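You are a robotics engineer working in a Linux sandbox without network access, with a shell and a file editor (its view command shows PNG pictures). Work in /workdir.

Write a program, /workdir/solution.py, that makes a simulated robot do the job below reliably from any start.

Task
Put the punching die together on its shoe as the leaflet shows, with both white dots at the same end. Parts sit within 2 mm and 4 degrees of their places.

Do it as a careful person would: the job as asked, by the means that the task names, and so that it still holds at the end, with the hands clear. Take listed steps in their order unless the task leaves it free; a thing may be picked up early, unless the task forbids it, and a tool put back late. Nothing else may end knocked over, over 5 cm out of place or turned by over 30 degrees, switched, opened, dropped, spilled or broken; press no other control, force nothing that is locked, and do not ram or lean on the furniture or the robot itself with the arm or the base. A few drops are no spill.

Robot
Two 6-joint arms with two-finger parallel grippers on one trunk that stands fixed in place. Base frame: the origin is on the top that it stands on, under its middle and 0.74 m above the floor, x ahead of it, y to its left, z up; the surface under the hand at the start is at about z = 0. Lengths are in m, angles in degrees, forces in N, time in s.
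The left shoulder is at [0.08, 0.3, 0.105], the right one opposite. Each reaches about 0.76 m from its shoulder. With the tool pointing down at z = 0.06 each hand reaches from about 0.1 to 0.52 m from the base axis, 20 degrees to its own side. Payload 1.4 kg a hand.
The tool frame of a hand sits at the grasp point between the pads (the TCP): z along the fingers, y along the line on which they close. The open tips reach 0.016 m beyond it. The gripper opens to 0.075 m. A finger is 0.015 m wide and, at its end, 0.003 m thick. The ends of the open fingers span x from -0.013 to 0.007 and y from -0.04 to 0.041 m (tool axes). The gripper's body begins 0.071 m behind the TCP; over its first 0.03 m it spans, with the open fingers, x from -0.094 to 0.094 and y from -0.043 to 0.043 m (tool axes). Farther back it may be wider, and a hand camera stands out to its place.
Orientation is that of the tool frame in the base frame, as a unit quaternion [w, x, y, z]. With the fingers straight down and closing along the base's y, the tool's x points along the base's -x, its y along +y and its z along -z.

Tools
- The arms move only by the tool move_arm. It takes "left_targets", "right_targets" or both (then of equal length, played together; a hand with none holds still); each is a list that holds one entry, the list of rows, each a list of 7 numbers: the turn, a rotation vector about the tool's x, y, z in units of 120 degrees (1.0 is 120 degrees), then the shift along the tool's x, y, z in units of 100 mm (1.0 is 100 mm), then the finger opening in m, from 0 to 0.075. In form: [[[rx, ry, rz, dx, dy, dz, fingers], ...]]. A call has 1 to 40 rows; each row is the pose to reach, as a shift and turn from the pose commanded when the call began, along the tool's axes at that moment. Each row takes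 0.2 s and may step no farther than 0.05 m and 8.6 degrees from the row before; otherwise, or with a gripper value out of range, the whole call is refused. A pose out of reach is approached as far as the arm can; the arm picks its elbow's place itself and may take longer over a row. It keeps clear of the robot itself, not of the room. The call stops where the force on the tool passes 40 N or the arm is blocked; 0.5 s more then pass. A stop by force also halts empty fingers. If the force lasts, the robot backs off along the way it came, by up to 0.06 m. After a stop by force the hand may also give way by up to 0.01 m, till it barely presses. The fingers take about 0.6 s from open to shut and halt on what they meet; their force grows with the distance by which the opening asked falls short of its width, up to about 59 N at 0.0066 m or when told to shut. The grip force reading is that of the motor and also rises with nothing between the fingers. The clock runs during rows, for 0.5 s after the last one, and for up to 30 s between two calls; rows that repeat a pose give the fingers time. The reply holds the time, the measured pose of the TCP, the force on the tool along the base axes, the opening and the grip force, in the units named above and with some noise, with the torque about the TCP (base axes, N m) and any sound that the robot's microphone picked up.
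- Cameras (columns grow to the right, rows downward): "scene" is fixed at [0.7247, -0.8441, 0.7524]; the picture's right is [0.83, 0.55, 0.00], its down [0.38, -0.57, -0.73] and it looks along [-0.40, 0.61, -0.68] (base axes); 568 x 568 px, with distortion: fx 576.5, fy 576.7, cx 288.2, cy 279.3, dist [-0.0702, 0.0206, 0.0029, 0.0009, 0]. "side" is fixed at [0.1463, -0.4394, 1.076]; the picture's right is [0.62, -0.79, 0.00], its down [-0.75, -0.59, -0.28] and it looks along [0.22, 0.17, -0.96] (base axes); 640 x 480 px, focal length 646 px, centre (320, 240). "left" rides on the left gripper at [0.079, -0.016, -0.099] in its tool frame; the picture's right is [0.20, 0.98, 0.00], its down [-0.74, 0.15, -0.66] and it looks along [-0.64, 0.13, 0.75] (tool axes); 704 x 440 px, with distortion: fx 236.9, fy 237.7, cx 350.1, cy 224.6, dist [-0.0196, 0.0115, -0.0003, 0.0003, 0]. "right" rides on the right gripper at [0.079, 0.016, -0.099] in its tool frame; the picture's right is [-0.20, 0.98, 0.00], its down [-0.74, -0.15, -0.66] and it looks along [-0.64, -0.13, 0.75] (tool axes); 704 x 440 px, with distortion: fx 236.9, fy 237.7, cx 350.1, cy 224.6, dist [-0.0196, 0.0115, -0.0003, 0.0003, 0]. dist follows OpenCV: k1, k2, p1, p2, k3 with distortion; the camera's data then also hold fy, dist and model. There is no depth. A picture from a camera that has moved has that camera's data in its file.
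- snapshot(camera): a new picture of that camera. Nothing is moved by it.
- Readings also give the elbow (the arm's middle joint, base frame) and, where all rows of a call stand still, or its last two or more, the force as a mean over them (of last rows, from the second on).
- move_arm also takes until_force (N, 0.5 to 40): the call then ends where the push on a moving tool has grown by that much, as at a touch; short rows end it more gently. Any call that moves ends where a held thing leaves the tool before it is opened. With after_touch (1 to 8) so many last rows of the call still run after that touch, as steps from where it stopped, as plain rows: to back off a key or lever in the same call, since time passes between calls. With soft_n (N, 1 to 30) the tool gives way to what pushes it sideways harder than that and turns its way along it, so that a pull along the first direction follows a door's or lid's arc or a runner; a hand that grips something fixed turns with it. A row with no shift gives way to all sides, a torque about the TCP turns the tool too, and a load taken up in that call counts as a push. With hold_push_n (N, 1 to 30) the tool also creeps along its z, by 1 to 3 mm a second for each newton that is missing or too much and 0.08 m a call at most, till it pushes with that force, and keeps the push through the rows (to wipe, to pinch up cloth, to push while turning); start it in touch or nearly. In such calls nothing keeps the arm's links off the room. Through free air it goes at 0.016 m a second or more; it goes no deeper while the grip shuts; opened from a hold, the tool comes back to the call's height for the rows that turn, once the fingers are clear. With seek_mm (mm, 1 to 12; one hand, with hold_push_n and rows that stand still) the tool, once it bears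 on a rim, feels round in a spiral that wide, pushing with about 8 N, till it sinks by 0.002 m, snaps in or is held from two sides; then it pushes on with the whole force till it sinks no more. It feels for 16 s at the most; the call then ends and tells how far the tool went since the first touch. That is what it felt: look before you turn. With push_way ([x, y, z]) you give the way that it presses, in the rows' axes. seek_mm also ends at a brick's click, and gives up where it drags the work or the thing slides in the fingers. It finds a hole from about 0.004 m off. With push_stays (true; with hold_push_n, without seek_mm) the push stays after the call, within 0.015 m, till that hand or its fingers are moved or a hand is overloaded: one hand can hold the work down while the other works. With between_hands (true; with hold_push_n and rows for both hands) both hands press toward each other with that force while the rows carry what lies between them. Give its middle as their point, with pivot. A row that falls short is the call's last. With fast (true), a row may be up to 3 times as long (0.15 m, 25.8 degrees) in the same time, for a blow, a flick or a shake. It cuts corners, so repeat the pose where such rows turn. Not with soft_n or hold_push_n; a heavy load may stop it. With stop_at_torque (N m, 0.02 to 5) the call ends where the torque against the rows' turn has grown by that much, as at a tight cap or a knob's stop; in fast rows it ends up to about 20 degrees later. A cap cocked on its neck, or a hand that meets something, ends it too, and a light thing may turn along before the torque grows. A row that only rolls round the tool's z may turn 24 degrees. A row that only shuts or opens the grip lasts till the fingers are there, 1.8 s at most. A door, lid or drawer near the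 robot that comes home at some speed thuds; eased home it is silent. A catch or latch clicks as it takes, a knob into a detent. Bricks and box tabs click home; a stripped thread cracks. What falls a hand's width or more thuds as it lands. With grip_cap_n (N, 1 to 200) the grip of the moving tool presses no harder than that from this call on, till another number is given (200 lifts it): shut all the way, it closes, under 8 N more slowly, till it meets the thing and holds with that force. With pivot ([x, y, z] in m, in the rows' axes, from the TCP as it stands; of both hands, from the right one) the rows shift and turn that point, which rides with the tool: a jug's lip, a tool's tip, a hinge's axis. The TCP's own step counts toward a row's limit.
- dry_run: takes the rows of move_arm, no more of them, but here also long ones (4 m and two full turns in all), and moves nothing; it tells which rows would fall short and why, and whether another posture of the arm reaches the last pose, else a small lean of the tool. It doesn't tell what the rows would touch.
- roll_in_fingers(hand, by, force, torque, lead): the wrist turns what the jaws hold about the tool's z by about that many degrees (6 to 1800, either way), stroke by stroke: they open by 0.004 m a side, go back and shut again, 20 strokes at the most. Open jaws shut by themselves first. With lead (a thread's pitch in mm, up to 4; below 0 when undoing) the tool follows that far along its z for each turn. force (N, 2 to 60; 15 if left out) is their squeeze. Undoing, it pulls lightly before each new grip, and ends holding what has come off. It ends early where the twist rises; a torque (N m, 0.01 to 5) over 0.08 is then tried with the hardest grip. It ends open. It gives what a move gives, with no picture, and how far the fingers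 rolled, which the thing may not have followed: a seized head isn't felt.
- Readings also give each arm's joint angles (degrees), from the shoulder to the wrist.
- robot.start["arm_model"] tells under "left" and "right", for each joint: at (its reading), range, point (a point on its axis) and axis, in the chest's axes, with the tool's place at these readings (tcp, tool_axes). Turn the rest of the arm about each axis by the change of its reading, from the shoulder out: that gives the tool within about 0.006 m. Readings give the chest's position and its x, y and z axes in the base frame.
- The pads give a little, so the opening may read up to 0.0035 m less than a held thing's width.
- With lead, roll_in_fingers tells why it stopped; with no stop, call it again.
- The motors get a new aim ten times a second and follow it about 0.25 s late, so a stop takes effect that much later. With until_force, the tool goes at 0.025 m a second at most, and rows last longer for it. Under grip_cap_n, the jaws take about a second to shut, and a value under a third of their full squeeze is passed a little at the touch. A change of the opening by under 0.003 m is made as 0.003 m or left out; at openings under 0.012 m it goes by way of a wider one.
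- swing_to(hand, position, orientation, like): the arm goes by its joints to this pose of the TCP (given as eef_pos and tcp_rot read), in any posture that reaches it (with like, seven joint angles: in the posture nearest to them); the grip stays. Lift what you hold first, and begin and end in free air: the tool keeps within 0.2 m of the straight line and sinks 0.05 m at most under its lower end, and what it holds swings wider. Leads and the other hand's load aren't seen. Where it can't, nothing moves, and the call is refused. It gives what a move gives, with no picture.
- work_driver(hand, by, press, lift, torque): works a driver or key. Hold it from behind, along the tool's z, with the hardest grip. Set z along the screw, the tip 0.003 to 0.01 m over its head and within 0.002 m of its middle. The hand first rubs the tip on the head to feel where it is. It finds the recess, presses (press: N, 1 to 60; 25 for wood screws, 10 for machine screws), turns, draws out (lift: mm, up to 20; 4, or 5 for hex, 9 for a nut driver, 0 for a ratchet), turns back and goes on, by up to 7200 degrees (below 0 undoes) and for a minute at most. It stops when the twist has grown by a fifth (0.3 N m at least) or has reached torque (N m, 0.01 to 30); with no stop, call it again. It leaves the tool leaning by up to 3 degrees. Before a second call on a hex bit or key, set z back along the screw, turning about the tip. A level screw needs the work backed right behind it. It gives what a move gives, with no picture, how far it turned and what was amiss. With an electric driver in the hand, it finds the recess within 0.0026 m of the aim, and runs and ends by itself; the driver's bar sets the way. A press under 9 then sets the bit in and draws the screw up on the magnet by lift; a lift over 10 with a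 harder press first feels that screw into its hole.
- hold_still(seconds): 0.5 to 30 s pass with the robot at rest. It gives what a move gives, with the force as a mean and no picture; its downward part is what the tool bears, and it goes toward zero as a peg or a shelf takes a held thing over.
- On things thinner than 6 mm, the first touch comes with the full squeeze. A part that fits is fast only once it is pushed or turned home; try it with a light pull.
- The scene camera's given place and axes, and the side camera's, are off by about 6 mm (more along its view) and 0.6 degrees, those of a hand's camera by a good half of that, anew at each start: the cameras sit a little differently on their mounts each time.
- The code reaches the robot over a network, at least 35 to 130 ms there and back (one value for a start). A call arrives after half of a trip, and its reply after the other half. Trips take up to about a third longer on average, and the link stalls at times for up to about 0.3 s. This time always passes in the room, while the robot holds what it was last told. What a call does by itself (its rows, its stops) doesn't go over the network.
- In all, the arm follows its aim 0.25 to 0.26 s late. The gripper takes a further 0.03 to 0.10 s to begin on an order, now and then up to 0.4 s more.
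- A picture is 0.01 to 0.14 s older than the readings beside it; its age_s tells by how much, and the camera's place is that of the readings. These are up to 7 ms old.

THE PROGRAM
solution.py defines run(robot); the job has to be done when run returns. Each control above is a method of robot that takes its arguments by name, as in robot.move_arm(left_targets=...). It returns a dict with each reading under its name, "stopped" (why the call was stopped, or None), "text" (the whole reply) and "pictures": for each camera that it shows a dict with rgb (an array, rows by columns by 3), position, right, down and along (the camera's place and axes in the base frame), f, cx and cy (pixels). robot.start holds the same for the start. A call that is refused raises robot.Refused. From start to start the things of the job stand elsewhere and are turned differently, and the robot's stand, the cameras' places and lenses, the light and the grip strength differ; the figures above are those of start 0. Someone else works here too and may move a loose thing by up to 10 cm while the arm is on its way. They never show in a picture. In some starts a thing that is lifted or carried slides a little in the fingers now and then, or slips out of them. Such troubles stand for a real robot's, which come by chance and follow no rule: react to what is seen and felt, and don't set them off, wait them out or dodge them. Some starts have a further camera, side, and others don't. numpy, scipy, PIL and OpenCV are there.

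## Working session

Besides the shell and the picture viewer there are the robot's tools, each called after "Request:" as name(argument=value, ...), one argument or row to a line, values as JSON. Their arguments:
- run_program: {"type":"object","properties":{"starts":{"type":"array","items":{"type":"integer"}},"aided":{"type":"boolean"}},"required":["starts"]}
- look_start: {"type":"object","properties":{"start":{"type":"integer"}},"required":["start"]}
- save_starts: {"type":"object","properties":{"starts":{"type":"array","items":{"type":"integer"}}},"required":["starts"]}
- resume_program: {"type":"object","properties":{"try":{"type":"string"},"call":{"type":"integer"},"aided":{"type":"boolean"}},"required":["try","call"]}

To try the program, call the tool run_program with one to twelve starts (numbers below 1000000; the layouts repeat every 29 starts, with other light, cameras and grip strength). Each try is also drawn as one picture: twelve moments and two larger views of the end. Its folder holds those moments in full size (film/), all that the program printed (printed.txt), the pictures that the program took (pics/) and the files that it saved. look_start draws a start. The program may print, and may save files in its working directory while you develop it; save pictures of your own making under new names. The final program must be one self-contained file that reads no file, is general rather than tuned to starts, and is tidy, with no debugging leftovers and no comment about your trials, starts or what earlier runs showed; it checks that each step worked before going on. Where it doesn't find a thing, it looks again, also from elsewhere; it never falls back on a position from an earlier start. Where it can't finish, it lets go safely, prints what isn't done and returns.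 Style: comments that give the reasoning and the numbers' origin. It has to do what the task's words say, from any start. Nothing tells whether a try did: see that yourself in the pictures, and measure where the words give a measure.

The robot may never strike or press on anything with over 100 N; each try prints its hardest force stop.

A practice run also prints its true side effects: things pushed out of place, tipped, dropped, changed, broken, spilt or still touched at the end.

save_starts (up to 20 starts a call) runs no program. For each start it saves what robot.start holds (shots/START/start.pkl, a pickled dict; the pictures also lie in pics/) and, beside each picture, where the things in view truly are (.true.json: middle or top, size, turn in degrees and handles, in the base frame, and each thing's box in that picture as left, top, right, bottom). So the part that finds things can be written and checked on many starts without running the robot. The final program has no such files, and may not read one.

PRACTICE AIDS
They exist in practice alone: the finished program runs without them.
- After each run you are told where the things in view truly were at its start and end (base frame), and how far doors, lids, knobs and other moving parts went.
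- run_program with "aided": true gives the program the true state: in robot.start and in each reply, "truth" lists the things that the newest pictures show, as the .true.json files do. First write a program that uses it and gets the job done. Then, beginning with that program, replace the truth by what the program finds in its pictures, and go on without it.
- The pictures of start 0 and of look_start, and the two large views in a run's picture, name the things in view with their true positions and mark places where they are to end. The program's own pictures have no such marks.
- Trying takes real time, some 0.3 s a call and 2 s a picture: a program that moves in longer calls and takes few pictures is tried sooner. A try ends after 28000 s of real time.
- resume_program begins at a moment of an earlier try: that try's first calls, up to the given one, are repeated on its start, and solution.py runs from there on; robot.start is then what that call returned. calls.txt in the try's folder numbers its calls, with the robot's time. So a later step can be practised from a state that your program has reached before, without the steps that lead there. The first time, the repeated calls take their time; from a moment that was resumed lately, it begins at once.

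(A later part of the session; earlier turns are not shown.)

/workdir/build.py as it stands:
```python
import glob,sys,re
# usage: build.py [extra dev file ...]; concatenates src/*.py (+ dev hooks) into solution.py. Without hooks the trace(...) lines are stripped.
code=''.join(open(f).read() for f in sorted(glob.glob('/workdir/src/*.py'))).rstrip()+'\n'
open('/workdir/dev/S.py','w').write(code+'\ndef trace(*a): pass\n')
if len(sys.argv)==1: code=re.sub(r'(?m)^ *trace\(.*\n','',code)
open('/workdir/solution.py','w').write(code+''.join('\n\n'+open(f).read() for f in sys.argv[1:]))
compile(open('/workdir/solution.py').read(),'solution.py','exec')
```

```bash
cd /workdir && sed -n 1,300p src/80_job*
```

```text
# ---------------------------------------------------------------------------
# The job.
# ---------------------------------------------------------------------------

# Postures of the right arm from which its camera sees its half of the bench; the turned wrists are for the calibration.
SURVEY = np.array([(0, -20, 110, 80, 0, 0), (65, -15, 82, 81, 0, 0), (80, -19, 95, 83, -30, 75), (45, -19, 95, 83, -30, 75),
                   (5, -19, 95, 83, -30, 75), (10, -19, 95, 83, 30, -75), (50, -19, 95, 83, 30, -75),
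                   (35, -15, 82, 81, 0, 0), (5, -15, 82, 81, 0, 0), (-25, -15, 82, 81, 0, 0)]) * DEG
BENCH_LOW, BENCH_HIGH = (-0.1, -0.75), (0.9, 0.75)
PARTS = [step[0] for step in STEPS]
# The edge support of a thing that is where it is thought to be is mostly over CLEAR. Of nothing it is about 0.1,
# and of the same thing in another posture it can be anything in between.
THERE, CLEAR = 0.23, 0.42
SPARE_ROUNDS = 36  # carries and fresh tries beyond one for each part
# Parts that may sit tight in the shoe, and the opening at which both fingertips stand on their tops.
TAMPING = {SMALL_BUTTON: 11 * MM, LARGE_BUTTON: 17 * MM, PILLAR: 2 * MM}


class Missing(Trouble):
    def __init__(self, thing):
        super().__init__(f"the {thing.kind.name} is not where it was")
        self.thing = thing


def level(pose, z):
    return standing(*pose[:2, 3], yaw_of(pose), z)


def holds(arm, kind):
    """The pads give, so a part reads up to 3.5 mm thinner than it is."""
    return -4.5 < arm.width / MM - GRIPS[kind][0] < 2


def confirm(thing, support):
    """A weak match will do only once the thing has been looked for from other sides and found there again."""
    if support < (THERE if thing.doubted else CLEAR):
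        raise Missing(thing)


class Job:
    def __init__(self, robot):
        self.robot = robot
        self.arms = [Arm(robot, hand) for hand in SIDE]
        self.calibration = Calibration(self.arms)
        self.bench = Bench(self.arms)
        self.shoe, self.seats = None, []
        self.arm = self.arms[0]  # the one at work
        self.lost = []  # things that have to be looked for
        self.carry = None  # the carry that may be taken up again with what is in the fingers
        self.way_out = None  # while its fingers are among the parts, the pose to which it can go straight back

    # Seeing

    def snapshot(self, arm):
        return Picture(arm, self.robot.snapshot(camera=arm.hand)["pictures"][arm.hand])

    def look(self):
        """A picture whose pose is tied to all earlier ones by the grain that they share."""
        picture = self.snapshot(self.arm)
        self.calibration.add(picture, 0.02, 5)
        self.calibration.solve((4, 1.5, 0.6, 0.6))
        if self.arm.held:
            self.arm.held.pose = picture.tool @ self.arm.in_hand
        trace("look", self, picture)
        return picture

    def survey(self):
        for arm in self.arms:
            arm.follow([SURVEY[0]])
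        for arm in self.arms:
            s, pictures = SIDE[arm.hand], []
            for posture in SURVEY:
                arm.follow([posture * [s, 1, 1, 1, s, s]], rest=3)
                pictures.append(self.snapshot(arm))
                self.calibration.add(pictures[-1], 0.08)
            self.calibration.tips += [(pictures[0],) + tip for tip in fingertip_pixels(pictures)]
        self.calibration.solve((20, 10, 5, 2, 1, 0.6, 0.6, 0.6))
        sweep = Sweep(list(self.calibration.pictures), BENCH_LOW, BENCH_HIGH)
        for _ in range(2):  # a thing that another one half hides is made out once that other one is known
            self.bench.things += sweep.find(self.unseen(), self.bench.things)
        self.bench.map_clutter(sweep)
        trace("survey", self)

    def unseen(self):
        wanted = collections.Counter([LEAFLET, SHOE, RACK] + PARTS)
        return list((wanted - collections.Counter(thing.kind for thing in self.bench.things)).elements())

    def take_stock(self):
        """Whatever was hidden from the survey is looked for at once, or the arms might knock it over."""
        for kind in self.unseen():
            if kind not in (LEAFLET, RACK):
                tallest = max(self.bench.things, key=lambda thing: (thing.kind is PILLAR, thing.kind.height))
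                self.search(kind, tallest.middle[:2], 0.13)
        self.shoe = next(thing for thing in self.bench.things if thing.kind is SHOE)
        self.seats = [Seat(self.shoe, *step) for step in STEPS]

    def views_of(self, spot, height):
        """Pictures of the bench round a spot from both sides, with hand and load kept over that height."""
        arm = self.arm
        base = arm_base(arm.hand)[:2]
        heading, radius = np.arctan2(*(spot - base)[::-1]), np.clip(norm(spot - base) - 0.07, 0.2, 0.52)
        pictures = []
        for side in (-1, 1):
            turn = heading + side * 0.06 / radius
            place = base + radius * np.array([np.cos(turn), np.sin(turn)])
            tools = [tool_pose([*place, z], heading - side * 15 * DEG, pitch * DEG) for z in (0.12, 0.16, 0.2, 0.25) for pitch in (10, 25, 35)]
            postures = np.array([q for q in arm.joints_at(np.array(tools)) if within_range(q)] + [np.r_[turn, FOLDED[1:]]])
            centres, radii = robot_balls(arm, postures, OPEN, arm.held is not None)
            good = ((centres[..., 2] - radii).min(-1) > height) & (self.bench.room(arm, postures, OPEN, arm.held is not None) > 0.015)
            if good.any():
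                self.travel(arm.pose_at(postures[good.argmax()]))
                if not arm.held and arm.opening < OPEN:
                    arm.set_opening(OPEN)
                pictures.append(self.look())
        return pictures

    def lodged_things(self, kind, pictures):
        """Things of that kind which the pictures may show on the way down to an empty seat, each with its score."""
        for seat in self.seats:
            if seat.kind is kind and not seat.thing:
                thing = Thing(kind, seat.pose)
                views = clear_views(pictures, thing, self.bench.things, 3)
                for picture in views:
                    thing = Thing(kind, self.along_guide(seat, thing, picture)[1])
                    fit = Fit([thing], views, spread_of(0.7, 1, 0 if kind.round else 0.2, 1), self.bench.things, reaches=(2.5, 1.5))
                    thing.pose = fit.move @ thing.pose
                    if seat.has_entered(thing):
                        yield fit.support * (0.8 if fit.support > CLEAR else 0.5), thing

    def search(self, kind, spot, height, ruled_out=()):
        """Looks for a thing round the likeliest spot, and then all over the bench."""
        spots = np.array(list(itertools.product((0.22, 0.45), np.linspace(-0.55, 0.55, 6))))
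        spots = [spot] + sorted(spots, key=lambda other: norm(other - spot))
        others = self.bench.things + [thing for thing in self.bench.fixed if thing.kind is not WALL]
        pictures, best = [], (0, None)
        for spot in spots:
            if not self.arm.held:
                self.arm = min(self.arms, key=lambda arm: norm(spot - arm_base(arm.hand)[:2]) - 0.1 * (arm is self.arm))
            pictures = pictures[-4:] + self.views_of(spot, height)
            reach = 0.2 + kind.radius
            found = [*Sweep(pictures, spot - reach, spot + reach).anyhow(kind, others), *self.lodged_things(kind, pictures)]
            trace("search", kind, spot, found)
            for score, thing in found:
                within_reach = min(norm(thing.middle - arm_base(arm.hand)) for arm in self.arms) < 0.8
                if score > best[0] and within_reach and all(norm(thing.middle - place) > 0.01 for place in ruled_out):
                    best = score, thing
            if best[0] > 1.5 * SURE:
                break
        if best[0] < SURE:
            raise Hopeless(f"the {kind.name} cannot be found")
        self.bench.things.append(best[1])
        return best[1]

    def find_again(self, thing):
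        """Finds a thing that has been moved or has fallen. What has been fitted to the shoe moves with it."""
        group = self.assembly if thing is self.shoe else [thing]
        self.bench.things = [other for other in self.bench.things if other not in group]
        height = max(part.kind.height + part.pose[2, 3] for part in group) if thing is self.shoe else thing.kind.height
        found = self.search(thing.kind, thing.middle[:2], height + 0.03, [thing.middle] * (thing.doubted > 2))
        thing.doubted = thing.doubted + 1 if norm(found.middle - thing.middle) < 0.01 else 0
        move = found.pose @ inverse(thing.pose)
        self.bench.things[-1:] = group
        for part in group:
            part.pose = move @ part.pose
        for seat in self.seats:
            if seat.kind is thing.kind and seat.is_filled_by(thing):
                seat.thing = thing

    @property
    def assembly(self):
        return [self.shoe] + [seat.thing for seat in self.seats if seat.thing]

    def loose(self, kind):
        return [thing for thing in self.bench.things if thing.kind is kind and thing not in self.assembly]

    @staticmethod
    def correct(picture, error):
        arm = picture.arm
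        picture.pose, arm.local = error @ picture.pose, error @ arm.local
        if arm.held:
            arm.held.pose = error @ arm.held.pose

    def measure_loose(self, thing, picture):
        """What seems to lift a thing is the camera's error, which is larger in a view too flat to show the grain."""
        spread = spread_of(4, 0.7 if picture.own.any() else 3, 3 * thing.directed)
        fit = Fit([thing], [picture], spread, self.bench.things, thing.ground, search=14)
        trace("fit", "loose", thing, fit)
        confirm(thing, fit.support)
        error = shift(-fit.x[5] * UP)
        thing.pose = error @ fit.move @ thing.pose
        self.correct(picture, error)

    def measure_assembly(self, picture, search=0):
        """The shoe lies flat on the bench, so what seems to lift or tilt it is the camera's error as well."""
        things = self.assembly
        fit = Fit(things, [picture], spread_of(3 if search else 1, 0.5, 1, 0.12), self.bench.things, search=search)
        trace("fit", "assembly", self.shoe, fit)
        if fit.support < THERE:
            raise Missing(self.shoe)
        shoe = level(fit.move @ self.shoe.pose, 0)
        self.correct(picture, shoe @ inverse(fit.move @ self.shoe.pose))
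        move = shoe @ inverse(self.shoe.pose)
        for thing in things:
            thing.pose = move @ thing.pose

    def measure_held(self, picture):
        """The pads fix a part across the jaws; it can only slide and swing between them.

        Steel mirrors what is round it, so some of its edges are faint and a wrong pose may fit a few
        points better. A slide, and more so a swing, has to win by more points than that.
        """
        arm, thing, tool = picture.arm, picture.arm.held, picture.tool
        others = [other for other in self.bench.things if other is not thing]
        anchor = standing(*apply(tool, PAD)[:2], np.arctan2(-tool[0, 1], tool[1, 1]), apply(tool, PAD)[2])
        sight = unit((apply(inverse(anchor), apply(thing.pose, thing.kind.height * UP))
                     - apply(inverse(anchor), picture.eye)) * [1, 0, 1])
        slides = (np.arange(-40, 41, 2.5)[:, None, None] * sight
                  + np.arange(-40, 41, 0.5)[:, None] * np.cross(sight, [0, 1, 0])).reshape(-1, 3) * MM
        near = norm(slides) < 10 * MM
        far = (abs(slides[:, 0]) < 10 * MM) & (slides[:, 2] < 0) & (slides[:, 2] > -over_fingertips(thing.kind))
        yaw, tried = 0 if thing.kind.round else 0.7 * DEG, []
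        for margin, which, swings in ((0, None, None), (4, near, [0]), (6, far & ~near, [0]), (17, near, range(-14, 15))):
            pose, slack = thing.pose, 2 * MM if swings else 0.5 * MM
            if swings and which.any():
                moves = anchor @ shift(slides[which, None]) @ spin(1, np.array(swings) * DEG) @ inverse(anchor)
                pose = best_move(thing, moves.reshape(-1, 4, 4), picture, others)
            fit = Fit([Thing(thing.kind, pose)], [picture], [0.3 * DEG, 0.5 * DEG, yaw, slack, 0.2 * MM, slack], others, anchor, reaches=(2.5, 1.5))
            tried.append((fit.evidence - margin, fit.move @ pose, fit))
        best = max(tried, key=lambda one: one[0])
        trace("inhand", thing, anchor, tried, best)
        thing.pose, arm.in_hand = best[1], inverse(tool) @ best[1]

    def guide_of(self, seat, kind):
        """The seat of the fitted part that has this entrance, if that part has any play on the shoe."""
        return next((other for other in self.seats if other.kind is kind and kind is not PILLAR and other.thing), None)

    def measure_all(self, seat, guide, search=0):
        picture = self.look()
        self.measure_held(picture)
        self.measure_assembly(picture, search)
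        owner = self.guide_of(seat, guide)
        if owner:
            fit = Fit([owner.thing], [picture], spread_of(0.4, 0.1, 0 if guide.round else 0.2), self.bench.things, reaches=(2.5, 1.5))
            trace("fit", "guide", owner.thing, fit)
            if guide.round and fit.support < THERE and fit.count > 30:
                raise Missing(owner.thing)
            owner.thing.pose = fit.move @ owner.thing.pose

    def in_line(self, seat, guide, height):
        """The part's pose with its foot at that height, in line with the part that guides it."""
        owner = self.guide_of(seat, guide)
        pose = shift((height - seat.floor) * UP) @ seat.pose
        return level(owner.thing.pose @ inverse(owner.pose) @ pose if owner else pose, height)

    def along_guide(self, seat, thing, picture):
        """The edge support and the pose of the best fit between the seat and its entrance."""
        spread = spread_of(0.6 if thing.kind in PUNCHES else 0.3, 3, 0 if thing.kind.round else 0.2, 0.5)
        poses = [self.in_line(seat, seat.guide, z) for z in np.arange(seat.floor, seat.entry + 4 * MM, 4 * MM)]
        best = best_fit(thing, poses[:1], picture, spread, self.bench.things)
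        return best if best[0] > 1.4 * CLEAR else best_fit(thing, poses, picture, spread, self.bench.things)

    def measure_seated(self, seat, thing):
        """Finds the part at its seat or over it. Springs and punches stand loose, so they are checked on as well."""
        picture = self.look()
        self.measure_assembly(picture)
        support, pose = self.along_guide(seat, thing, picture)
        trace("note", "proud", round((pose[2, 3] - seat.floor) / MM, 1), "lean", round(lean_of(pose) / DEG, 1), "support", round(support, 2))
        confirm(thing, support * seat.has_entered(Thing(thing.kind, pose)))
        thing.pose = pose
        for other in self.assembly:
            if other.kind.round and other.pose[2, 3] > 30 * MM and not other.doubted and thing.kind is not TOP_PLATE:
                fit = Fit([other], [picture], spread_of(0.7, 0.5, 0, 1), self.bench.things, reaches=(2.5, 1.5))
                trace("fit", "earlier", other, fit)
                if fit.count > 30 and fit.support < THERE:
                    self.lost.append(other)

    # Moving

    def park(self, arm):
        if abs(arm.q - arm.parked).max() > 4 * DEG:
            arm.follow(self.bench.way_to(arm, arm.parked))

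    def travel(self, tool):
        for other in self.arms:
            if other is not self.arm:
                self.park(other)
        goal = self.arm.reach(tool)
        self.arm.follow(self.bench.way_to(self.arm, goal), rest=4)
        trace("travel", self.arm, goal)

    def back_out(self, step=0.008):
        if self.way_out is not None:
            self.arm.glide(self.way_out, step)
            self.way_out = None

    def hover_over(self, thing, carry, opening):
        self.arm = carry.arm
        self.arm.opening = opening
        self.travel(hovering(thing.pose @ carry.taken, thing.kind))
        self.measure_loose(thing, self.look())
```

```bash
cd /workdir && sed -n 301,620p src/80_job*
```

```text
        self.way_out = hovering(thing.pose @ carry.taken, thing.kind)

    def reach_for(self, thing, grasp):
        """From the way out, brings the open fingers down round a thing."""
        arm, tool = self.arm, thing.pose @ grasp
        away = (self.way_out - tool)[:3, 3]
        arm.come_down(shift(0.7 * away) @ tool, 0.3 * away[2])
        arm.glide(shift(unit(away) * 5 * MM) @ tool, 0.008)
        arm.glide(tool, 0.003, free=False)

    def close_on(self, thing, grasp):
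        self.reach_for(thing, grasp)
        self.arm.set_opening(0)
        trace("note", f"width {self.arm.width / MM:.1f} of {GRIPS[thing.kind][0]:.1f}")
        if not holds(self.arm, thing.kind):
            raise Missing(thing)

    def take(self, thing, carry):
        arm, kind = carry.arm, thing.kind
        self.hover_over(thing, carry, GRIPS[kind][0] * MM + TAKE_ROOM)
        self.close_on(thing, carry.taken)
        picture = self.look()
        thing.doubted = 1  # the fingers have felt it, so a weak match will do
        self.measure_loose(thing, picture)
        if kind is PILLAR:
            self.way_out = shift(OUT_OF_RACK * UP) @ thing.pose @ carry.taken
        thing.pose, thing.doubted = thing.pose @ carry.taken @ inverse(carry.left), 0
        arm.held, arm.in_hand, self.carry = thing, inverse(picture.tool) @ thing.pose, carry
        trace("held", arm, carry)
        self.back_out(0.006)

    def drag(self, thing, drag):
        arm, planned = drag.arm, thing.pose
        self.hover_over(thing, drag, drag.opening)
        self.reach_for(thing, drag.taken)
        if thing.kind.round:
            # A stretched arm places its fingers poorly, and a hard pinch beside the middle would shoot the part away.
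            thing.doubted = max(thing.doubted, 1)
            self.measure_loose(thing, self.look())
            arm.glide(thing.pose @ drag.taken, 0.002, free=False)
            arm.set_opening(0, squeeze=15)
        else:
            # Leaning fingers would climb a plate's edge, so they are kept down on the bench.
            arm.glide(shift(-3 * MM * UP) @ thing.pose @ drag.taken, 0.002, free=False)
            arm.press(PAD, 6)
            arm.set_opening(0)
        trace("note", f"width {arm.width / MM:.1f} of {GRIPS[thing.kind][0]:.1f}")
        trace("look", self, self.snapshot(arm))
        self.lost.append(thing)  # it may turn in so loose a grasp
        if arm.width / MM > GRIPS[thing.kind][0] - 8:
            tools = drag.moves @ planned @ drag.taken
            arm.follow(arm.reach(tools), 0.01, free=False)
            thing.pose, self.way_out = drag.moves[-1] @ planned, hovering(tools[-1], thing.kind)
        arm.set_opening(drag.opening)
        self.back_out()

    def let_go(self):
        arm, kind = self.arm, self.arm.held.kind
        arm.held = self.carry = None
        arm.set_opening(GRIPS[kind][0] * MM + RELEASE_ROOM)
        self.back_out()

    def lower(self, pose, step):
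        """Lowers the held thing toward a pose; gives how far the readings stay over it."""
        self.arm.glide(pose @ inverse(self.arm.in_hand), step, free=False)
        return self.arm.held.pose[2, 3] - pose[2, 3]

    def set_down(self, spot):
        arm, thing = self.arm, self.arm.held
        hover = hovering(spot @ inverse(arm.in_hand), thing.kind)
        self.travel(hover)
        self.measure_held(self.look())
        self.way_out = hover
        arm.come_down(shift(5 * MM * UP) @ spot @ inverse(arm.in_hand))
        self.lower(shift(-2 * MM * UP) @ spot, 1.5 * MM)
        arm.relax()
        thing.pose = level(thing.pose, 0)
        self.let_go()

    def push_in(self, pose, depth):
        """Lowers the held part from over an entrance; gives the offset at which it met it, its depth and its sidestep.

        A blocked wrist gives way sideways, which would swing a punch between the pads. So a punch goes by
        short steps, and no farther once it is off its way by more than the 2 mm of a free move.
        """
        thing, misses = self.arm.held, []
        for z in np.linspace(1.5 * MM, depth, 5 if thing.kind in PUNCHES else 2):
            self.lower(shift(-z * UP) @ pose, 0.7 * MM)
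            misses.append((thing.pose - pose)[:3, 3] + z * UP)
            if thing.kind in PUNCHES and norm(misses[-1]) > 2.6 * MM:
                break
        return misses[0][:2], z - misses[-1][2], norm((misses[-1] - misses[0])[:2])

    def find_way_in(self, seat, entry, guide):
        """Tries the held part at an entrance; gives whether it went in.

        The wrist is too soft to slide a part that bears on a rim, so each try begins over it. A blocked
        try rules out the offsets within the chamfer's width of it, and the likeliest one left is next.
        """
        arm, thing = self.arm, self.arm.held
        narrow = guide is not seat.guide  # a punch's hole in the stripper plate
        chamfer = (0.65 if narrow else 1) * MM
        offsets = np.moveaxis(np.indices((55, 55)) - 27, 0, -1) * 0.15 * chamfer
        # Pictures tell only half as much along the line of sight as across it.
        sight = unit((arm.pose[:3, :3] @ (PAD - arm.mount[:3, 3]))[:2])
        unlikely = (norm(offsets) / (0.5 * MM)) ** 2 - 0.75 * (offsets @ sight / (0.5 * MM)) ** 2
        belief = np.exp(-unlikely / 2) + 0.05 * np.exp(-unlikely / 12)
        for attempt in range(4 if narrow else 12):
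            offset = offsets.reshape(-1, 2)[cv2.GaussianBlur(belief, (0, 0), 5).argmax()]
            arm.come_down(shift(*offset) @ self.in_line(seat, guide, entry + 5 * MM) @ inverse(arm.in_hand))
            self.measure_all(seat, guide)
            target = shift(*offset) @ self.in_line(seat, guide, entry)
            for _ in range(3):
                arm.come_down(shift(3.5 * MM * UP) @ target @ inverse(arm.in_hand))
                if norm((thing.pose - target)[:2, 3]) < 1.1 * MM:
                    break
            miss, depth, sidestep = self.push_in(target, min(7 * MM, entry - seat.floor + 1.5 * MM))
            trace("note", "try", attempt, "offset", offset / MM, "tried", (offset + miss) / MM, "deep", round(depth / MM, 1), "aside", round(sidestep / MM, 1))
            # Against a rim the readings still sink by 2 mm as the links bend; in doubt, a picture tells.
            if depth > 5 * MM and thing.kind.round:
                return True
            if thing.kind not in PUNCHES:
                self.measure_all(seat, guide)
                trace("note", "depth", (entry - apply(thing.pose, seat.feet)[:, 2]) / MM, "off", (apply(thing.pose, seat.feet) - apply(self.in_line(seat, guide, entry), seat.feet))[:, :2].ravel() / MM)
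                if self.is_through(seat, entry):
                    return True
            if narrow and sidestep > 2 * MM:
                break
            belief *= 1 - 0.9 * np.exp(-(norm(offsets - offset - miss) / chamfer) ** 4)
        return False

    def is_through(self, seat, entry):
        """Whether the held part's foot is past an entrance's chamfer, or nearly half way down a shallow recess."""
        return apply(self.arm.held.pose, seat.feet)[:, 2].max() < entry - min(1.8 * MM, 0.4 * (entry - seat.floor))

    def slide(self, seat, guide, height):
        """Lowers the held part along its guides; gives whether it got to that height without binding."""
        start = self.arm.held.pose[2, 3]
        heights = np.linspace(start, min(height, start), 2 + int(max(start - height, 0) / 0.015))[1:]
        return all(self.lower(self.in_line(seat, guide, z), 3 * MM) < 5 * MM for z in heights)

    def insert(self, seat, drop):
        """Brings the held part through the entrances that are still ahead of it and down to its seat, and lets go."""
        arm, thing = self.arm, self.arm.held
        for entry, guide in seat.entrances:
            first = guide is seat.guide
            if not first and thing.pose[2, 3] > entry + 12 * MM and not self.slide(seat, seat.guide, entry + 11 * MM):
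                raise Trouble(f"the {thing.kind.name} binds")
            if (not first or not self.is_through(seat, entry - MM)) and not self.find_way_in(seat, entry, guide):
                if first:
                    raise Trouble(f"the {thing.kind.name} does not go in")
                # A punch stands safely in its spring, so it can be let go and taken afresh.
                self.lower(self.in_line(seat, guide, entry + MM), MM)
                return self.let_go()
        tight = thing.kind in TAMPING and (thing.kind is not PILLAR or not self.slide(seat, guide, seat.floor - 1.5 * MM))
        if tight:
            arm.press_home(arm.in_hand[:3, 3], seat.floor)
        else:
            for _ in range(3):
                if self.slide(seat, guide, seat.floor + drop - 1.5 * MM):
                    break
                self.lower(self.in_line(seat, guide, thing.pose[2, 3] + 5 * MM), 2 * MM)
                self.measure_all(seat, guide)
            arm.relax()
        self.let_go()

    def tamp(self, seat, thing, carry):
        """Presses on a part that stands proud with the fingertips' lower corners."""
        arm = self.arm
        tool = level(thing.pose, 0) @ carry.left
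        corner = max(FINGER[[0, 2]] * [1, 0, 1], key=lambda point: -apply(tool, point)[2])
        tool = shift(apply(thing.pose, thing.kind.height * UP) - apply(tool, corner)) @ tool
        arm.set_opening(TAMPING[thing.kind])
        arm.come_down(shift(4 * MM * UP) @ tool)
        arm.glide(shift(-3 * MM * UP) @ tool, 0.002, free=False)
        arm.press_home(corner, seat.floor + thing.kind.height)
        arm.glide(shift(15 * MM * UP) @ tool, 0.006)
        arm.set_opening(GRIPS[thing.kind][0] * MM + TAKE_ROOM)

    def fit(self, seat, carry):
        arm, thing = self.arm, self.arm.held
        self.travel(level(seat.pose, seat.hover) @ inverse(arm.in_hand))
        self.measure_all(seat, seat.guide, 12)
        self.way_out = self.in_line(seat, seat.guide, seat.hover) @ inverse(arm.in_hand)
        self.insert(seat, carry.drop)
        self.is_home(seat, thing)

    def is_home(self, seat, thing):
        self.measure_seated(seat, thing)
        if seat.is_filled_by(thing):
            seat.thing, thing.doubted = thing, 0
            if seat.floor < 30 * MM:  # the shoe itself locates it, better than a picture does
                thing.pose = seat.pose
        return seat.thing is thing

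    def help_down(self, seat, thing):
        """A part that has stopped short of its seat is pressed down, or taken and fitted again."""
        carry = self.bench.fitting(thing, seat)[0]
        arm = self.arm = carry.arm
        arm.opening = GRIPS[thing.kind][0] * MM + RELEASE_ROOM
        over = self.in_line(seat, seat.guide, max(seat.hover, thing.pose[2, 3] + over_fingertips(thing.kind) + 10 * MM)) @ carry.left
        self.travel(over)
        if self.is_home(seat, thing):
            return
        seat.helped += 1
        if seat.helped > 6:
            raise Hopeless(f"the {thing.kind.name} stays {(thing.pose[2, 3] - seat.floor) / MM:.0f} mm over its seat")
        self.way_out = over
        if thing.kind in TAMPING and thing.pose[2, 3] < seat.entry - 2.5 * MM:
            self.tamp(seat, thing, carry)
            self.back_out()
        else:
            self.close_on(thing, carry.left)
            arm.held, arm.in_hand, self.carry = thing, inverse(arm.pose) @ thing.pose, carry
            self.measure_all(seat, seat.guide)
            self.insert(seat, carry.drop)
        self.is_home(seat, thing)

    def fill(self, seat):
        """One carry toward filling the seat, or another one for the same kind of part."""
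        if self.arm.held:
            # After a mishap a part is put down and taken afresh, unless it was the shoe that had been moved.
            carry, self.carry = self.carry, None
            if carry and carry.spot is None and self.arm.held.kind is seat.kind and self.bench.still_fits(carry, seat):
                return self.fit(seat, carry)
            return self.set_down(self.bench.spot_for(self.arm))
        things = self.loose(seat.kind)
        for thing, other in itertools.product(things, self.seats):
            if other.kind is thing.kind and not other.thing and other.has_entered(thing):
                return self.help_down(other, thing)
        carry, thing = self.bench.choose(things, seat)
        trace("plan", seat, thing, carry)
        if not np.isfinite(carry.cost):
            raise Hopeless(f"there is no way to bring the {thing.kind.name} to its place")
        if isinstance(carry, Drag):
            return self.drag(thing, carry)
        self.take(thing, carry)
        return self.fit(seat, carry) if carry.spot is None else self.set_down(carry.spot)

    def recover(self, trouble):
        """Gets the hand clear, and notes what has to be looked for."""
        arm = self.arm
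        if not isinstance(trouble, Missing):
            self.carry = None
        elif trouble.thing not in self.lost:
            self.lost.append(trouble.thing)
        if arm.held:
            arm.set_opening(0)
            if not holds(arm, arm.held.kind):
                self.lost.append(arm.held)
                arm.held = None
        if not arm.held and arm.opening == 0:
            arm.set_opening(arm.width + TAKE_ROOM)
        self.back_out()

    def work(self):
        trouble = None
        for _ in range(len(STEPS) + SPARE_ROUNDS):
            try:
                if trouble:
                    self.recover(trouble)
                    trouble = None
                if not self.bench.things:
                    self.survey()
                if not self.seats:
                    self.take_stock()
                for seat in self.seats:
                    if seat.thing in self.lost:
                        seat.thing = None
                while self.lost:
                    self.find_again(self.lost[-1])
                    self.lost.pop()
                seat = next((seat for seat in self.seats if not seat.thing), None)
                if seat is None:
                    return
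                trace("checkpoint", self)
                self.fill(seat)
            except Trouble as error:
                trace("trouble", self, error)
                trouble = error
        raise Hopeless(f"too much went wrong; last of all, {trouble}")

    def leave(self):
        """Puts down what is still held and takes both hands away."""
        for _ in range(4):
            try:
                self.recover(None)
                if self.arm.held:
                    self.set_down(self.bench.spot_for(self.arm))
                for arm in self.arms:
                    self.park(arm)
                return
            except (Trouble, Hopeless) as error:
                print("While leaving:", error)


def run(robot):
    job = Job(robot)
    try:
        job.work()
    except Hopeless as reason:
        print(f"Not done: {reason}.")
        print("Still to be fitted:", ", ".join(seat.kind.name for seat in job.seats if not seat.thing) or "all parts")
    finally:
        job.leave()
```

```bash
cd /workdir && cat dev/hook.py dev/lk.py dev/store.py dev/sum.sh go.sh; ls runs/023_start305 | head -20; ls runs/023_start305 | wc -l
```

```text
import sys,os,time,json,traceback;sys.path.insert(0,'/workdir/dev')
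import store
np.set_printoptions(precision=2,suppress=True,linewidth=200)
class Spy:
    def __init__(s,r): s.r,s.n,s.start,s.Refused,s.last,s.truth=r,0,r.start,r.Refused,r.start,None
    def __getattr__(s,k):
        def f(**a):
            out=getattr(s.r,k)(**a);s.n+=1
            if 'truth' in out: s.truth=out['truth']
            if k=='snapshot' and 'SURVEY' not in SEEN: [SEEN.setdefault((t['name'],tuple(t['centre']),t['tilt']),1) for t in s.truth or []]
            if k!='snapshot': s.last=out
            if out.get('stopped'): say('STOPPED',out['stopped'],'|',out['text'][:300])
            return out
        return f
def say(*a): print(SPY.n,*a,file=LOG,flush=True)
def fm(v,u=1,p=1): return '['+' '.join('%.*f'%(p,x/u) for x in np.ravel(v))+']'
STEERS=[]
SEEN={}
def show_truth():
    for t in SPY.truth or []:
        k=(t['name'],tuple(t['centre']),t['tilt'])
        if k not in SEEN:
            if SEEN.get('started'): say('   truth',t['name'],t['centre'],t['yaw'],'tilt',t['tilt'],t['foot_top_z'])
            SEEN[k]=1
    if SPY.truth: SEEN['started']=1
def trace(what,*a):
    if what in('steer','down'):
        arm,pose,free=a;point=arm.in_hand[:3,3] if arm.held else PAD;e=apply(arm.pose,point)-apply(pose,point);h=unit(apply(pose,point)[:2]-arm_base(arm.hand)[:2])
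        say(' down ' if what=='down' else ' glide' if free else ' push ','z%.1f'%(apply(pose,point)[2]/MM),'rtz',fm([e[:2]@h,e[1]*h[0]-e[0]*h[1],e[2]],MM),'turn',fm(untwist(arm.pose@inverse(pose))[:3],DEG),'eq',fm(arm.q-arm.goal,DEG,1),'Fz %.0f'%SPY.last[arm.hand+'_wrist_force'][2])
        STEERS.append((what,arm.hand,arm.goal.copy(),arm.q.copy(),arm.aim.copy(),arm.way.copy(),free,arm.held and arm.held.kind.name,SPY.n))
    elif what=='travel':
        arm,goal=a;say(' travel',arm.hand,fm(goal,DEG,0),'err',fm((arm.pose-arm.pose_at(goal))[:3,3],MM),'bias',fm(arm.bias,DEG))
        STEERS.append((what,arm.hand,arm.goal.copy(),arm.q.copy(),arm.aim.copy(),arm.way.copy(),True,arm.held and arm.held.kind.name,SPY.n))
    elif what=='press':
        arm,point,force=a;say(' press %d'%force,'z%.1f'%((apply(arm.pose,point)[2]+force*FLEX)/MM),'F',fm(SPY.last.get(arm.hand+'_mean force',SPY.last[arm.hand+'_wrist_force']),1,0),'lag',fm(arm.aim-arm.q-arm.bias,DEG))
    elif what=='trouble':
        job,e=a;say('TROUBLE',e,'| width %.1f'%(job.arm.width/MM),'tool',fm(job.arm.pose[:3,3],MM,0))
        trace('look',job,job.snapshot(job.arm));show_truth()
    elif what=='survey':
        SEEN['SURVEY']=SEEN['started']=1;job=a[0];say('SURVEY',len(job.bench.things),'missing',[k.name for k in set(PARTS+[SHOE,RACK,LEAFLET]) if sum(t.kind is k for t in job.bench.things)<max(1,PARTS.count(k))],'errors',*[fm(x.errors[:6],DEG) for x in job.arms])
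    elif what=='look':
        job,p=a;C=job.calibration;n=len(C.pictures)-1
        say(' look','grain',len(getattr(p,'grain',[])),'links',sum(len(l) for l in C.links if n in l[0,:2]),'own',fm(p.own[:3],DEG,2),fm(p.own[3:],MM))
        keep=job.calibration;job.calibration=None;sw=job.bench.sweep;job.bench.sweep=None;tc=job.bench.__dict__.pop('to_clutter',None)
        store.dump((job,p,SPY.truth),'look%03d.pkl'%SPY.n,globals(),SPY);job.calibration=keep;job.bench.sweep=sw;job.bench.to_clutter=tc
    elif what=='fit':
        w,t,f=a;say('  fit',w,t.kind.name,'sup %.2f n %d'%(f.support,f.count),'x',fm(f.x[:3],DEG),fm(f.x[3:6],MM),'%.2f'%f.x[6],'doubt',fm(f.doubt[:3],DEG,2),fm(f.doubt[3:6],MM,2))
    elif what=='inhand':
        t,an,tried,best=a;i=[x is best for x in tried].index(True);d=untwist(inverse(an)@best[1]@inverse(t.pose)@an)
        say('  note slid' if i else '  inhand',i,t.kind.name,fm(d[:3],DEG),fm(d[3:],MM),'ev',fm([x[0] for x in tried],1,0),'sup %.2f n %d'%(best[2].support,best[2].count))
    elif what=='held':
        arm,c=a;d=untwist(inverse(c.left)@inverse(arm.in_hand));say('  held off (tool axes)',fm(d[:3],DEG),fm(d[3:],MM))
    elif what=='search':
        k,spot,found=a;say('  note search',k.name,fm(spot,1,2),*['%.2f%s%s'%(s,'L' if t.fallen else 'U',fm(t.middle,MM,0)) for s,t in sorted(found,key=lambda x:-x[0])[:3]],'t %.0f'%(time.time()-T0))
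    elif what=='plan' and isinstance(a[2],Drag):
        seat,t,c=a
        if c.arm: T=t.pose@c.taken;say('PLAN relay drag',t.kind.name,fm(t.middle[:2],1,3),c.arm.hand,'cost %.1f pitch %.0f roll %.0f skew %.0f'%(c.cost,np.arccos(-T[2,2])/DEG,np.arcsin(T[2,1])/DEG,np.arcsin(c.taken[0,1])/DEG*(not t.kind.round)),fm((c.moves[-1]@t.pose-t.pose)[:2,3],MM,0),'turn %.0f'%(untwist(c.moves[-1])[2]/DEG)) if c.moves is not None else 0
    elif what=='plan':
        seat,t,c=a;say('PLAN',t.kind.name,round(seat.x/MM),'at',fm(t.pose[:2,3],1,3),c.arm.hand,'cost %.1f'%c.cost,'pitch %.0f'%(PITCHES[c.index[1]]/DEG),'drop %.0f'%(c.drop/MM),'' if c.spot is None else 'relay '+fm(c.spot[:2,3],1,2),'t %.0f'%(time.time()-T0))
    elif what=='checkpoint':
        store.dump(a[0],'cp%03d.pkl'%SPY.n,globals(),SPY);say('CHECKPOINT')
        show_truth()
        if sum(s.thing is not None for s in a[0].seats)>=CFG.get('until',99): raise KeyboardInterrupt
    else: say(' ',what,*a)
def run(robot):
    global SPY,LOG,T0,CFG
    SPY=Spy(robot);LOG=open('trace.txt','w');T0=time.time();CFG=json.load(open('/workdir/dev/cfg.json'))
    try:
        if robot.start.get('time_s',1)>0:
            job=store.load(CFG['resume'],globals(),SPY);SPY.n=int(CFG['resume'][-7:-4])
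            SEEN['SURVEY']=1;job.__dict__.setdefault('lost',[]);old=job.seats;job.seats=[Seat(job.shoe,*s) for s in STEPS]
            for s,o in zip(job.seats,old): s.thing=o.thing
            for t in job.bench.things: t.__dict__.setdefault('doubted',0)
        else: job=Job(SPY)
        if CFG.get('test'): globals()[CFG['test']](job)
        else: job.work();job.leave()
    except KeyboardInterrupt: pass
    except Hopeless as e: print('Not done:',e);say('TROUBLE hopeless',e);job.leave()
    except Exception: print(traceback.format_exc()[-400:]);say(traceback.format_exc())
    import pickle;pickle.dump(STEERS,open('steers.pkl','wb'))
    print('calls',SPY.n,'real',round(time.time()-T0))
import sys,glob;sys.path[:0]=['/workdir','/workdir/dev']
import S,store
from S import *
np.set_printoptions(precision=2,suppress=True,linewidth=200)
def get(run,n): return store.load('/workdir/runs/%s/look%03d.pkl'%(run,n),vars(S))
def draw(job,p,zoom=3,half=(110,80),centre=None,edges=True):
    c=p.project(apply(p.tool,PAD+[0,0,.015]) if centre is None else centre);x0,y0=np.clip((c-half).astype(int),0,[704-2*half[0],440-2*half[1]])
    im=cv2.resize(p.rgb[y0:y0+2*half[1],x0:x0+2*half[0]],None,fx=zoom,fy=zoom,interpolation=cv2.INTER_CUBIC)
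    im=(255*(im/255.)**.75).astype(np.uint8)
    for t in job.bench.things if edges else []:
        if t.kind is LEAFLET: continue
        pts,_=visible_edges(t,p,job.bench.things)
        for u,v in (p.project(pts[::2])-[x0,y0]+.5)*zoom-.5: cv2.circle(im,(int(u*8),int(v*8)),6,(0,255,0) if t is not p.arm.held else (255,0,255),-1,cv2.LINE_AA,3)
    return im[::-1,::-1]
if __name__=='__main__':
    a=[x for x in sys.argv[2:] if x.isdigit()];z=2 if len(a)>2 else 3;h=(110,80)
    if 'wide' in sys.argv: z,h=1,(352,220)
    ims=[draw(*get(sys.argv[1],int(n))[:2],zoom=z,half=h,edges='plain' not in sys.argv) for n in a]
    k=3 if z==2 else 2
    if len(ims)>k: ims+=[ims[0]*0]*(-len(ims)%k)
    cv2.imwrite('/workdir/v/a.png',np.vstack([np.hstack(ims[i:i+k]) for i in range(0,len(ims),k)])[...,::-1])
import pickle,os,numpy as np
def dump(obj,path,G,robot):
    names={id(v):k for k,v in G.items() if isinstance(v,G['Kind']) or (isinstance(v,type) and v.__module__==G['Kind'].__module__)}
    class P(pickle.Pickler):
        def persistent_id(s,o):
            if o is robot: return ('robot',)
            if id(o) in names: return ('g',names[id(o)])
            if isinstance(o,np.ndarray) and o.dtype==np.uint8 and o.shape==(440,704,3):
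                if id(o) not in SAVED:
                    f=os.path.abspath('rgb%03d.npy'%len(SAVED));np.save(f,o);SAVED[id(o)]=(f,o)
                return ('rgb',SAVED[id(o)][0])
            if isinstance(o,np.ndarray) and o.dtype==np.float32 and o.shape[:2]==(440,704): return ('none',)
            if isinstance(o,np.ndarray) and o.dtype==np.float32 and o.ndim==2 and o.shape[1]==128:
                if id(o) not in SAVED:
                    f=os.path.abspath('mark%03d.npy'%len(SAVED));np.save(f,o);SAVED[id(o)]=(f,o)
                return ('rgb',SAVED[id(o)][0])
    with open(path,'wb') as f: P(f).dump(obj)
SAVED={};LOADED={}
def load(path,G,robot=None):
    class U(pickle.Unpickler):
        def persistent_load(s,p):
            if p[0]=='robot': return robot
            if p[0]=='g': return G[p[1]]
            if p[0]=='none': return None
            if p[1] not in LOADED:
                o=LOADED[p[1]]=np.load(p[1]);SAVED[id(o)]=(p[1],o)
            return LOADED[p[1]]
    with open(path,'rb') as f: return U(f).load()
#!/bin/sh
# short view of a trace: the notable lines only ($2: more patterns)
grep -E "PLAN.*relay|note (slid|search|try [1-9]|try 0.*deep [0-4]\..*aside [2-9]|proud (-?[1-9]|.*lean [1-9]|.*support 0\.[0-3]))|STOPPED|SURVEY.*missing \[.[a-z]|Error|TROUBLE|truth.*tilt [1-9][0-9]$2" /workdir/runs/$1/trace.txt | sed 's/doubt.*//; s/\(\.[0-9][0-9]\)[0-9][0-9][0-9]*/\1/g; s/  */ /g; s/ note//' | cut -c1-140 | head -${N:-25}
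#!/bin/sh
# usage: go.sh [run dir name] [call] [until]  -> writes dev/cfg.json and builds with the dev hook
cd /workdir
printf '{"truth":%s,"resume":"/workdir/runs/%s/cp%03d.pkl","until":%s,"test":"%s"}\n' "${TRUTH:-0}" "$1" "${2:-0}" "${3:-99}" "$TEST" > dev/cfg.json
python3 build.py dev/hook.py $EXTRA
calls.txt
cp044.pkl
cp058.pkl
cp095.pkl
cp133.pkl
cp155.pkl
cp179.pkl
cp205.pkl
cp211.pkl
cp238.pkl
cp265.pkl
cp287.pkl
cp310.pkl
cp420.pkl
cp430.pkl
cp489.pkl
cp549.pkl
film
film.png
look047.pkl
526
```

```bash
cd /workdir && grep -n "search\|trouble" runs/023_start305/trace.txt | cut -c1-260 | head -50; ls runs/023_start305/look* | tail -40 | xargs -n1 basename | tr '\n' ' '
```

```text
26:53   note search small button [0.37 0.01] 0.28U[413 44 14] 0.11U[425 -187 36] 0.11U[425 -187 36] t 132
43:58   note search small button [0.45 0.11] 0.40U[413 44 14] 0.14L[416 43 11] 0.13L[232 217 22] t 149
550:369   note search small punch [0.43 -0.18] 0.20L[446 -173 57] 0.17U[416 -177 72] 0.17U[493 -266 23] t 1004
576:373   note search small punch [0.45 -0.11] 0.26L[428 -183 57] 0.25U[569 -293 41] 0.14L[469 -202 57] t 1027
602:377   note search small punch [0.45 -0.33] 0.14L[420 -177 57] 0.14L[640 -323 25] 0.12L[469 -201 57] t 1054
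625:381   note search small punch [0.22 -0.11] 0.11L[368 -114 57] 0.08U[357 -100 72] 0.08U[428 -186 69] t 1078
648:385   note search small punch [0.22 -0.33] 0.08U[428 -186 63] 0.08U[428 -186 63] 0.07L[314 -133 31] t 1099
664:390   note search small punch [0.45 0.11] 0.09U[428 -185 65] 0.09U[428 -185 65] 0.09L[550 280 7] t 1115
677:394   note search small punch [0.22 0.11] 0.08U[428 -185 80] 0.08U[428 -185 80] 0.07U[280 -72 23] t 1127
692:399   note search small punch [0.45 -0.55] 0.12L[649 -338 25] 0.10L[634 -346 25] 0.09U[428 -186 65] t 1141
701:403   note search small punch [0.22 -0.55] 0.08L[75 -716 7] 0.07L[92 -735 7] 0.03U[260 -556 23] t 1151
709:408   note search small punch [0.45 0.33] 0.12L[557 260 7] 0.10L[538 299 7] 0.04U[505 276 23] t 1167
717:412   note search small punch [0.22 0.33] 0.08L[351 470 7] 0.08L[368 453 7] 0.08L[320 516 7] t 1179
725:416   note search small punch [0.45 0.55] 0.08L[382 454 7] 0.07L[355 466 7] 0.06L[465 350 7] t 1190
733:420   note search small punch [0.22 0.55] 0.11L[41 642 7] 0.09L[29 701 7] 0.08U[34 596 23] t 1200
784:438   note search small punch [0.42 -0.18] 0.15L[443 -173 57] 0.14U[492 -265 23] 0.14L[363 -97 57] t 1239
810:442   note search small punch [0.45 -0.11] 0.23U[569 -293 41] 0.10U[547 -288 41] 0.09L[433 -152 57] t 1262
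835:446   note search small punch [0.45 -0.33] 0.14L[647 -334 25] 0.11U[553 -290 41] 0.10U[569 -292 41] t 1285
858:450   note search small punch [0.22 -0.11] 0.10L[385 -96 31] 0.10L[368 -113 57] 0.09L[388 -83 31] t 1307
880:454   note search small punch [0.22 -0.33] 0.09L[392 -121 57] 0.07U[428 -185 70] 0.07L[313 -132 31] t 1329
896:459   note search small punch [0.45 0.11] 0.08L[534 297 7] 0.07U[428 -185 83] 0.06U[557 -87 23] t 1351
909:463   note search small punch [0.22 0.11] 0.09U[428 -186 93] 0.08U[428 -186 93] 0.07U[346 -45 23] t 1365
923:468   note search small punch [0.45 -0.55] 0.13L[657 -344 25] 0.09L[622 -342 25] 0.08U[428 -186 81] t 1378
933:472   note search small punch [0.22 -0.55] 0.10U[428 -186 59] 0.08L[72 -711 7] 0.08L[100 -741 7] t 1390
941:477   note search small punch [0.45 0.33] 0.14L[572 260 7] 0.10L[549 266 7] 0.05L[599 266 7] t 1404
949:481   note search small punch [0.22 0.33] 0.08L[357 463 7] 0.07L[374 446 7] 0.07L[320 515 7] t 1417
957:485   note search small punch [0.45 0.55] 0.08L[476 358 7] 0.07L[359 461 7] 0.07L[378 442 7] t 1427
965:489   note search small punch [0.22 0.55] 0.11L[43 641 7] 0.09U[46 679 23] 0.09U[12 758 23] t 1439
995:498   note search small punch [0.57 -0.29] 0.21L[464 -180 31] 0.21L[462 -179 32] 0.15L[600 -303 25] t 1464
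1021:502   note search small punch [0.45 -0.33] 0.26L[462 -178 28] 0.23L[465 -181 28] 0.21L[480 -195 28] t 1488
1047:506   note search small punch [0.45 -0.11] 0.24L[462 -177 28] 0.18L[464 -181 32] 0.16L[479 -195 31] t 1517
1061:510   note search small punch [0.45 -0.55] 0.08L[646 -342 25] 0.07L[245 -592 7] 0.06U[428 -186 69] t 1538
1082:514   note search small punch [0.22 -0.33] 0.08U[291 -236 23] 0.08U[409 -134 48] 0.07U[427 -186 82] t 1557
1102:518   note search small punch [0.22 -0.11] 0.10L[302 -233 7] 0.08U[428 -185 81] 0.07L[314 -133 31] t 1577
1118:523   note search small punch [0.45 0.11] 0.07L[375 -94 31] 0.07U[529 -88 23] 0.07U[455 1 23] t 1599
1132:528   note search small punch [0.22 -0.55] 0.08L[417 -757 13] 0.08U[428 -185 82] 0.07U[428 -185 66] t 1614
1143:533   note search small punch [0.22 0.11] 0.09U[277 -62 23] 0.08U[428 -186 81] 0.07U[346 -46 23] t 1629
1153:537   note search small punch [0.45 0.33] 0.11U[428 -186 68] 0.10L[534 299 7] 0.09L[550 286 7] t 1642
1163:541   note search small punch [0.22 0.33] 0.13U[428 -186 68] 0.08L[353 466 7] 0.08L[319 515 7] t 1654
1171:545   note search small punch [0.45 0.55] 0.10L[486 347 7] 0.08L[386 448 7] 0.08L[355 464 7] t 1665
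1179:549   note search small punch [0.22 0.55] 0.13L[76 745 7] 0.11L[46 625 7] 0.09L[38 710 7] t 1675
look466.pkl look468.pkl look470.pkl look472.pkl look475.pkl look477.pkl look479.pkl look481.pkl look483.pkl look485.pkl look487.pkl look489.pkl look492.pkl look493.pkl look496.pkl look498.pkl look500.pkl look502.pkl look504.pkl look506.pkl look508.pkl look510.pkl look512.pkl look514.pkl look516.pkl look518.pkl look521.pkl look523.pkl look526.pkl look528.pkl look531.pkl look533.pkl look535.pkl look537.pkl look539.pkl look541.pkl look543.pkl look545.pkl look547.pkl look549.pkl 
```

```bash
cd /workdir && python3 dev/lk.py 023_start305 367 369 371 373 plain wide; ls runs/023_start305/look3[67]*; python3 -c "
import cv2;im=cv2.imread('v/a.png');print(im.shape)"
```

```text
runs/023_start305/look363.pkl
runs/023_start305/look364.pkl
runs/023_start305/look367.pkl
runs/023_start305/look369.pkl
runs/023_start305/look371.pkl
runs/023_start305/look373.pkl
runs/023_start305/look375.pkl
runs/023_start305/look377.pkl
runs/023_start305/look379.pkl
(880, 1408, 3)
```

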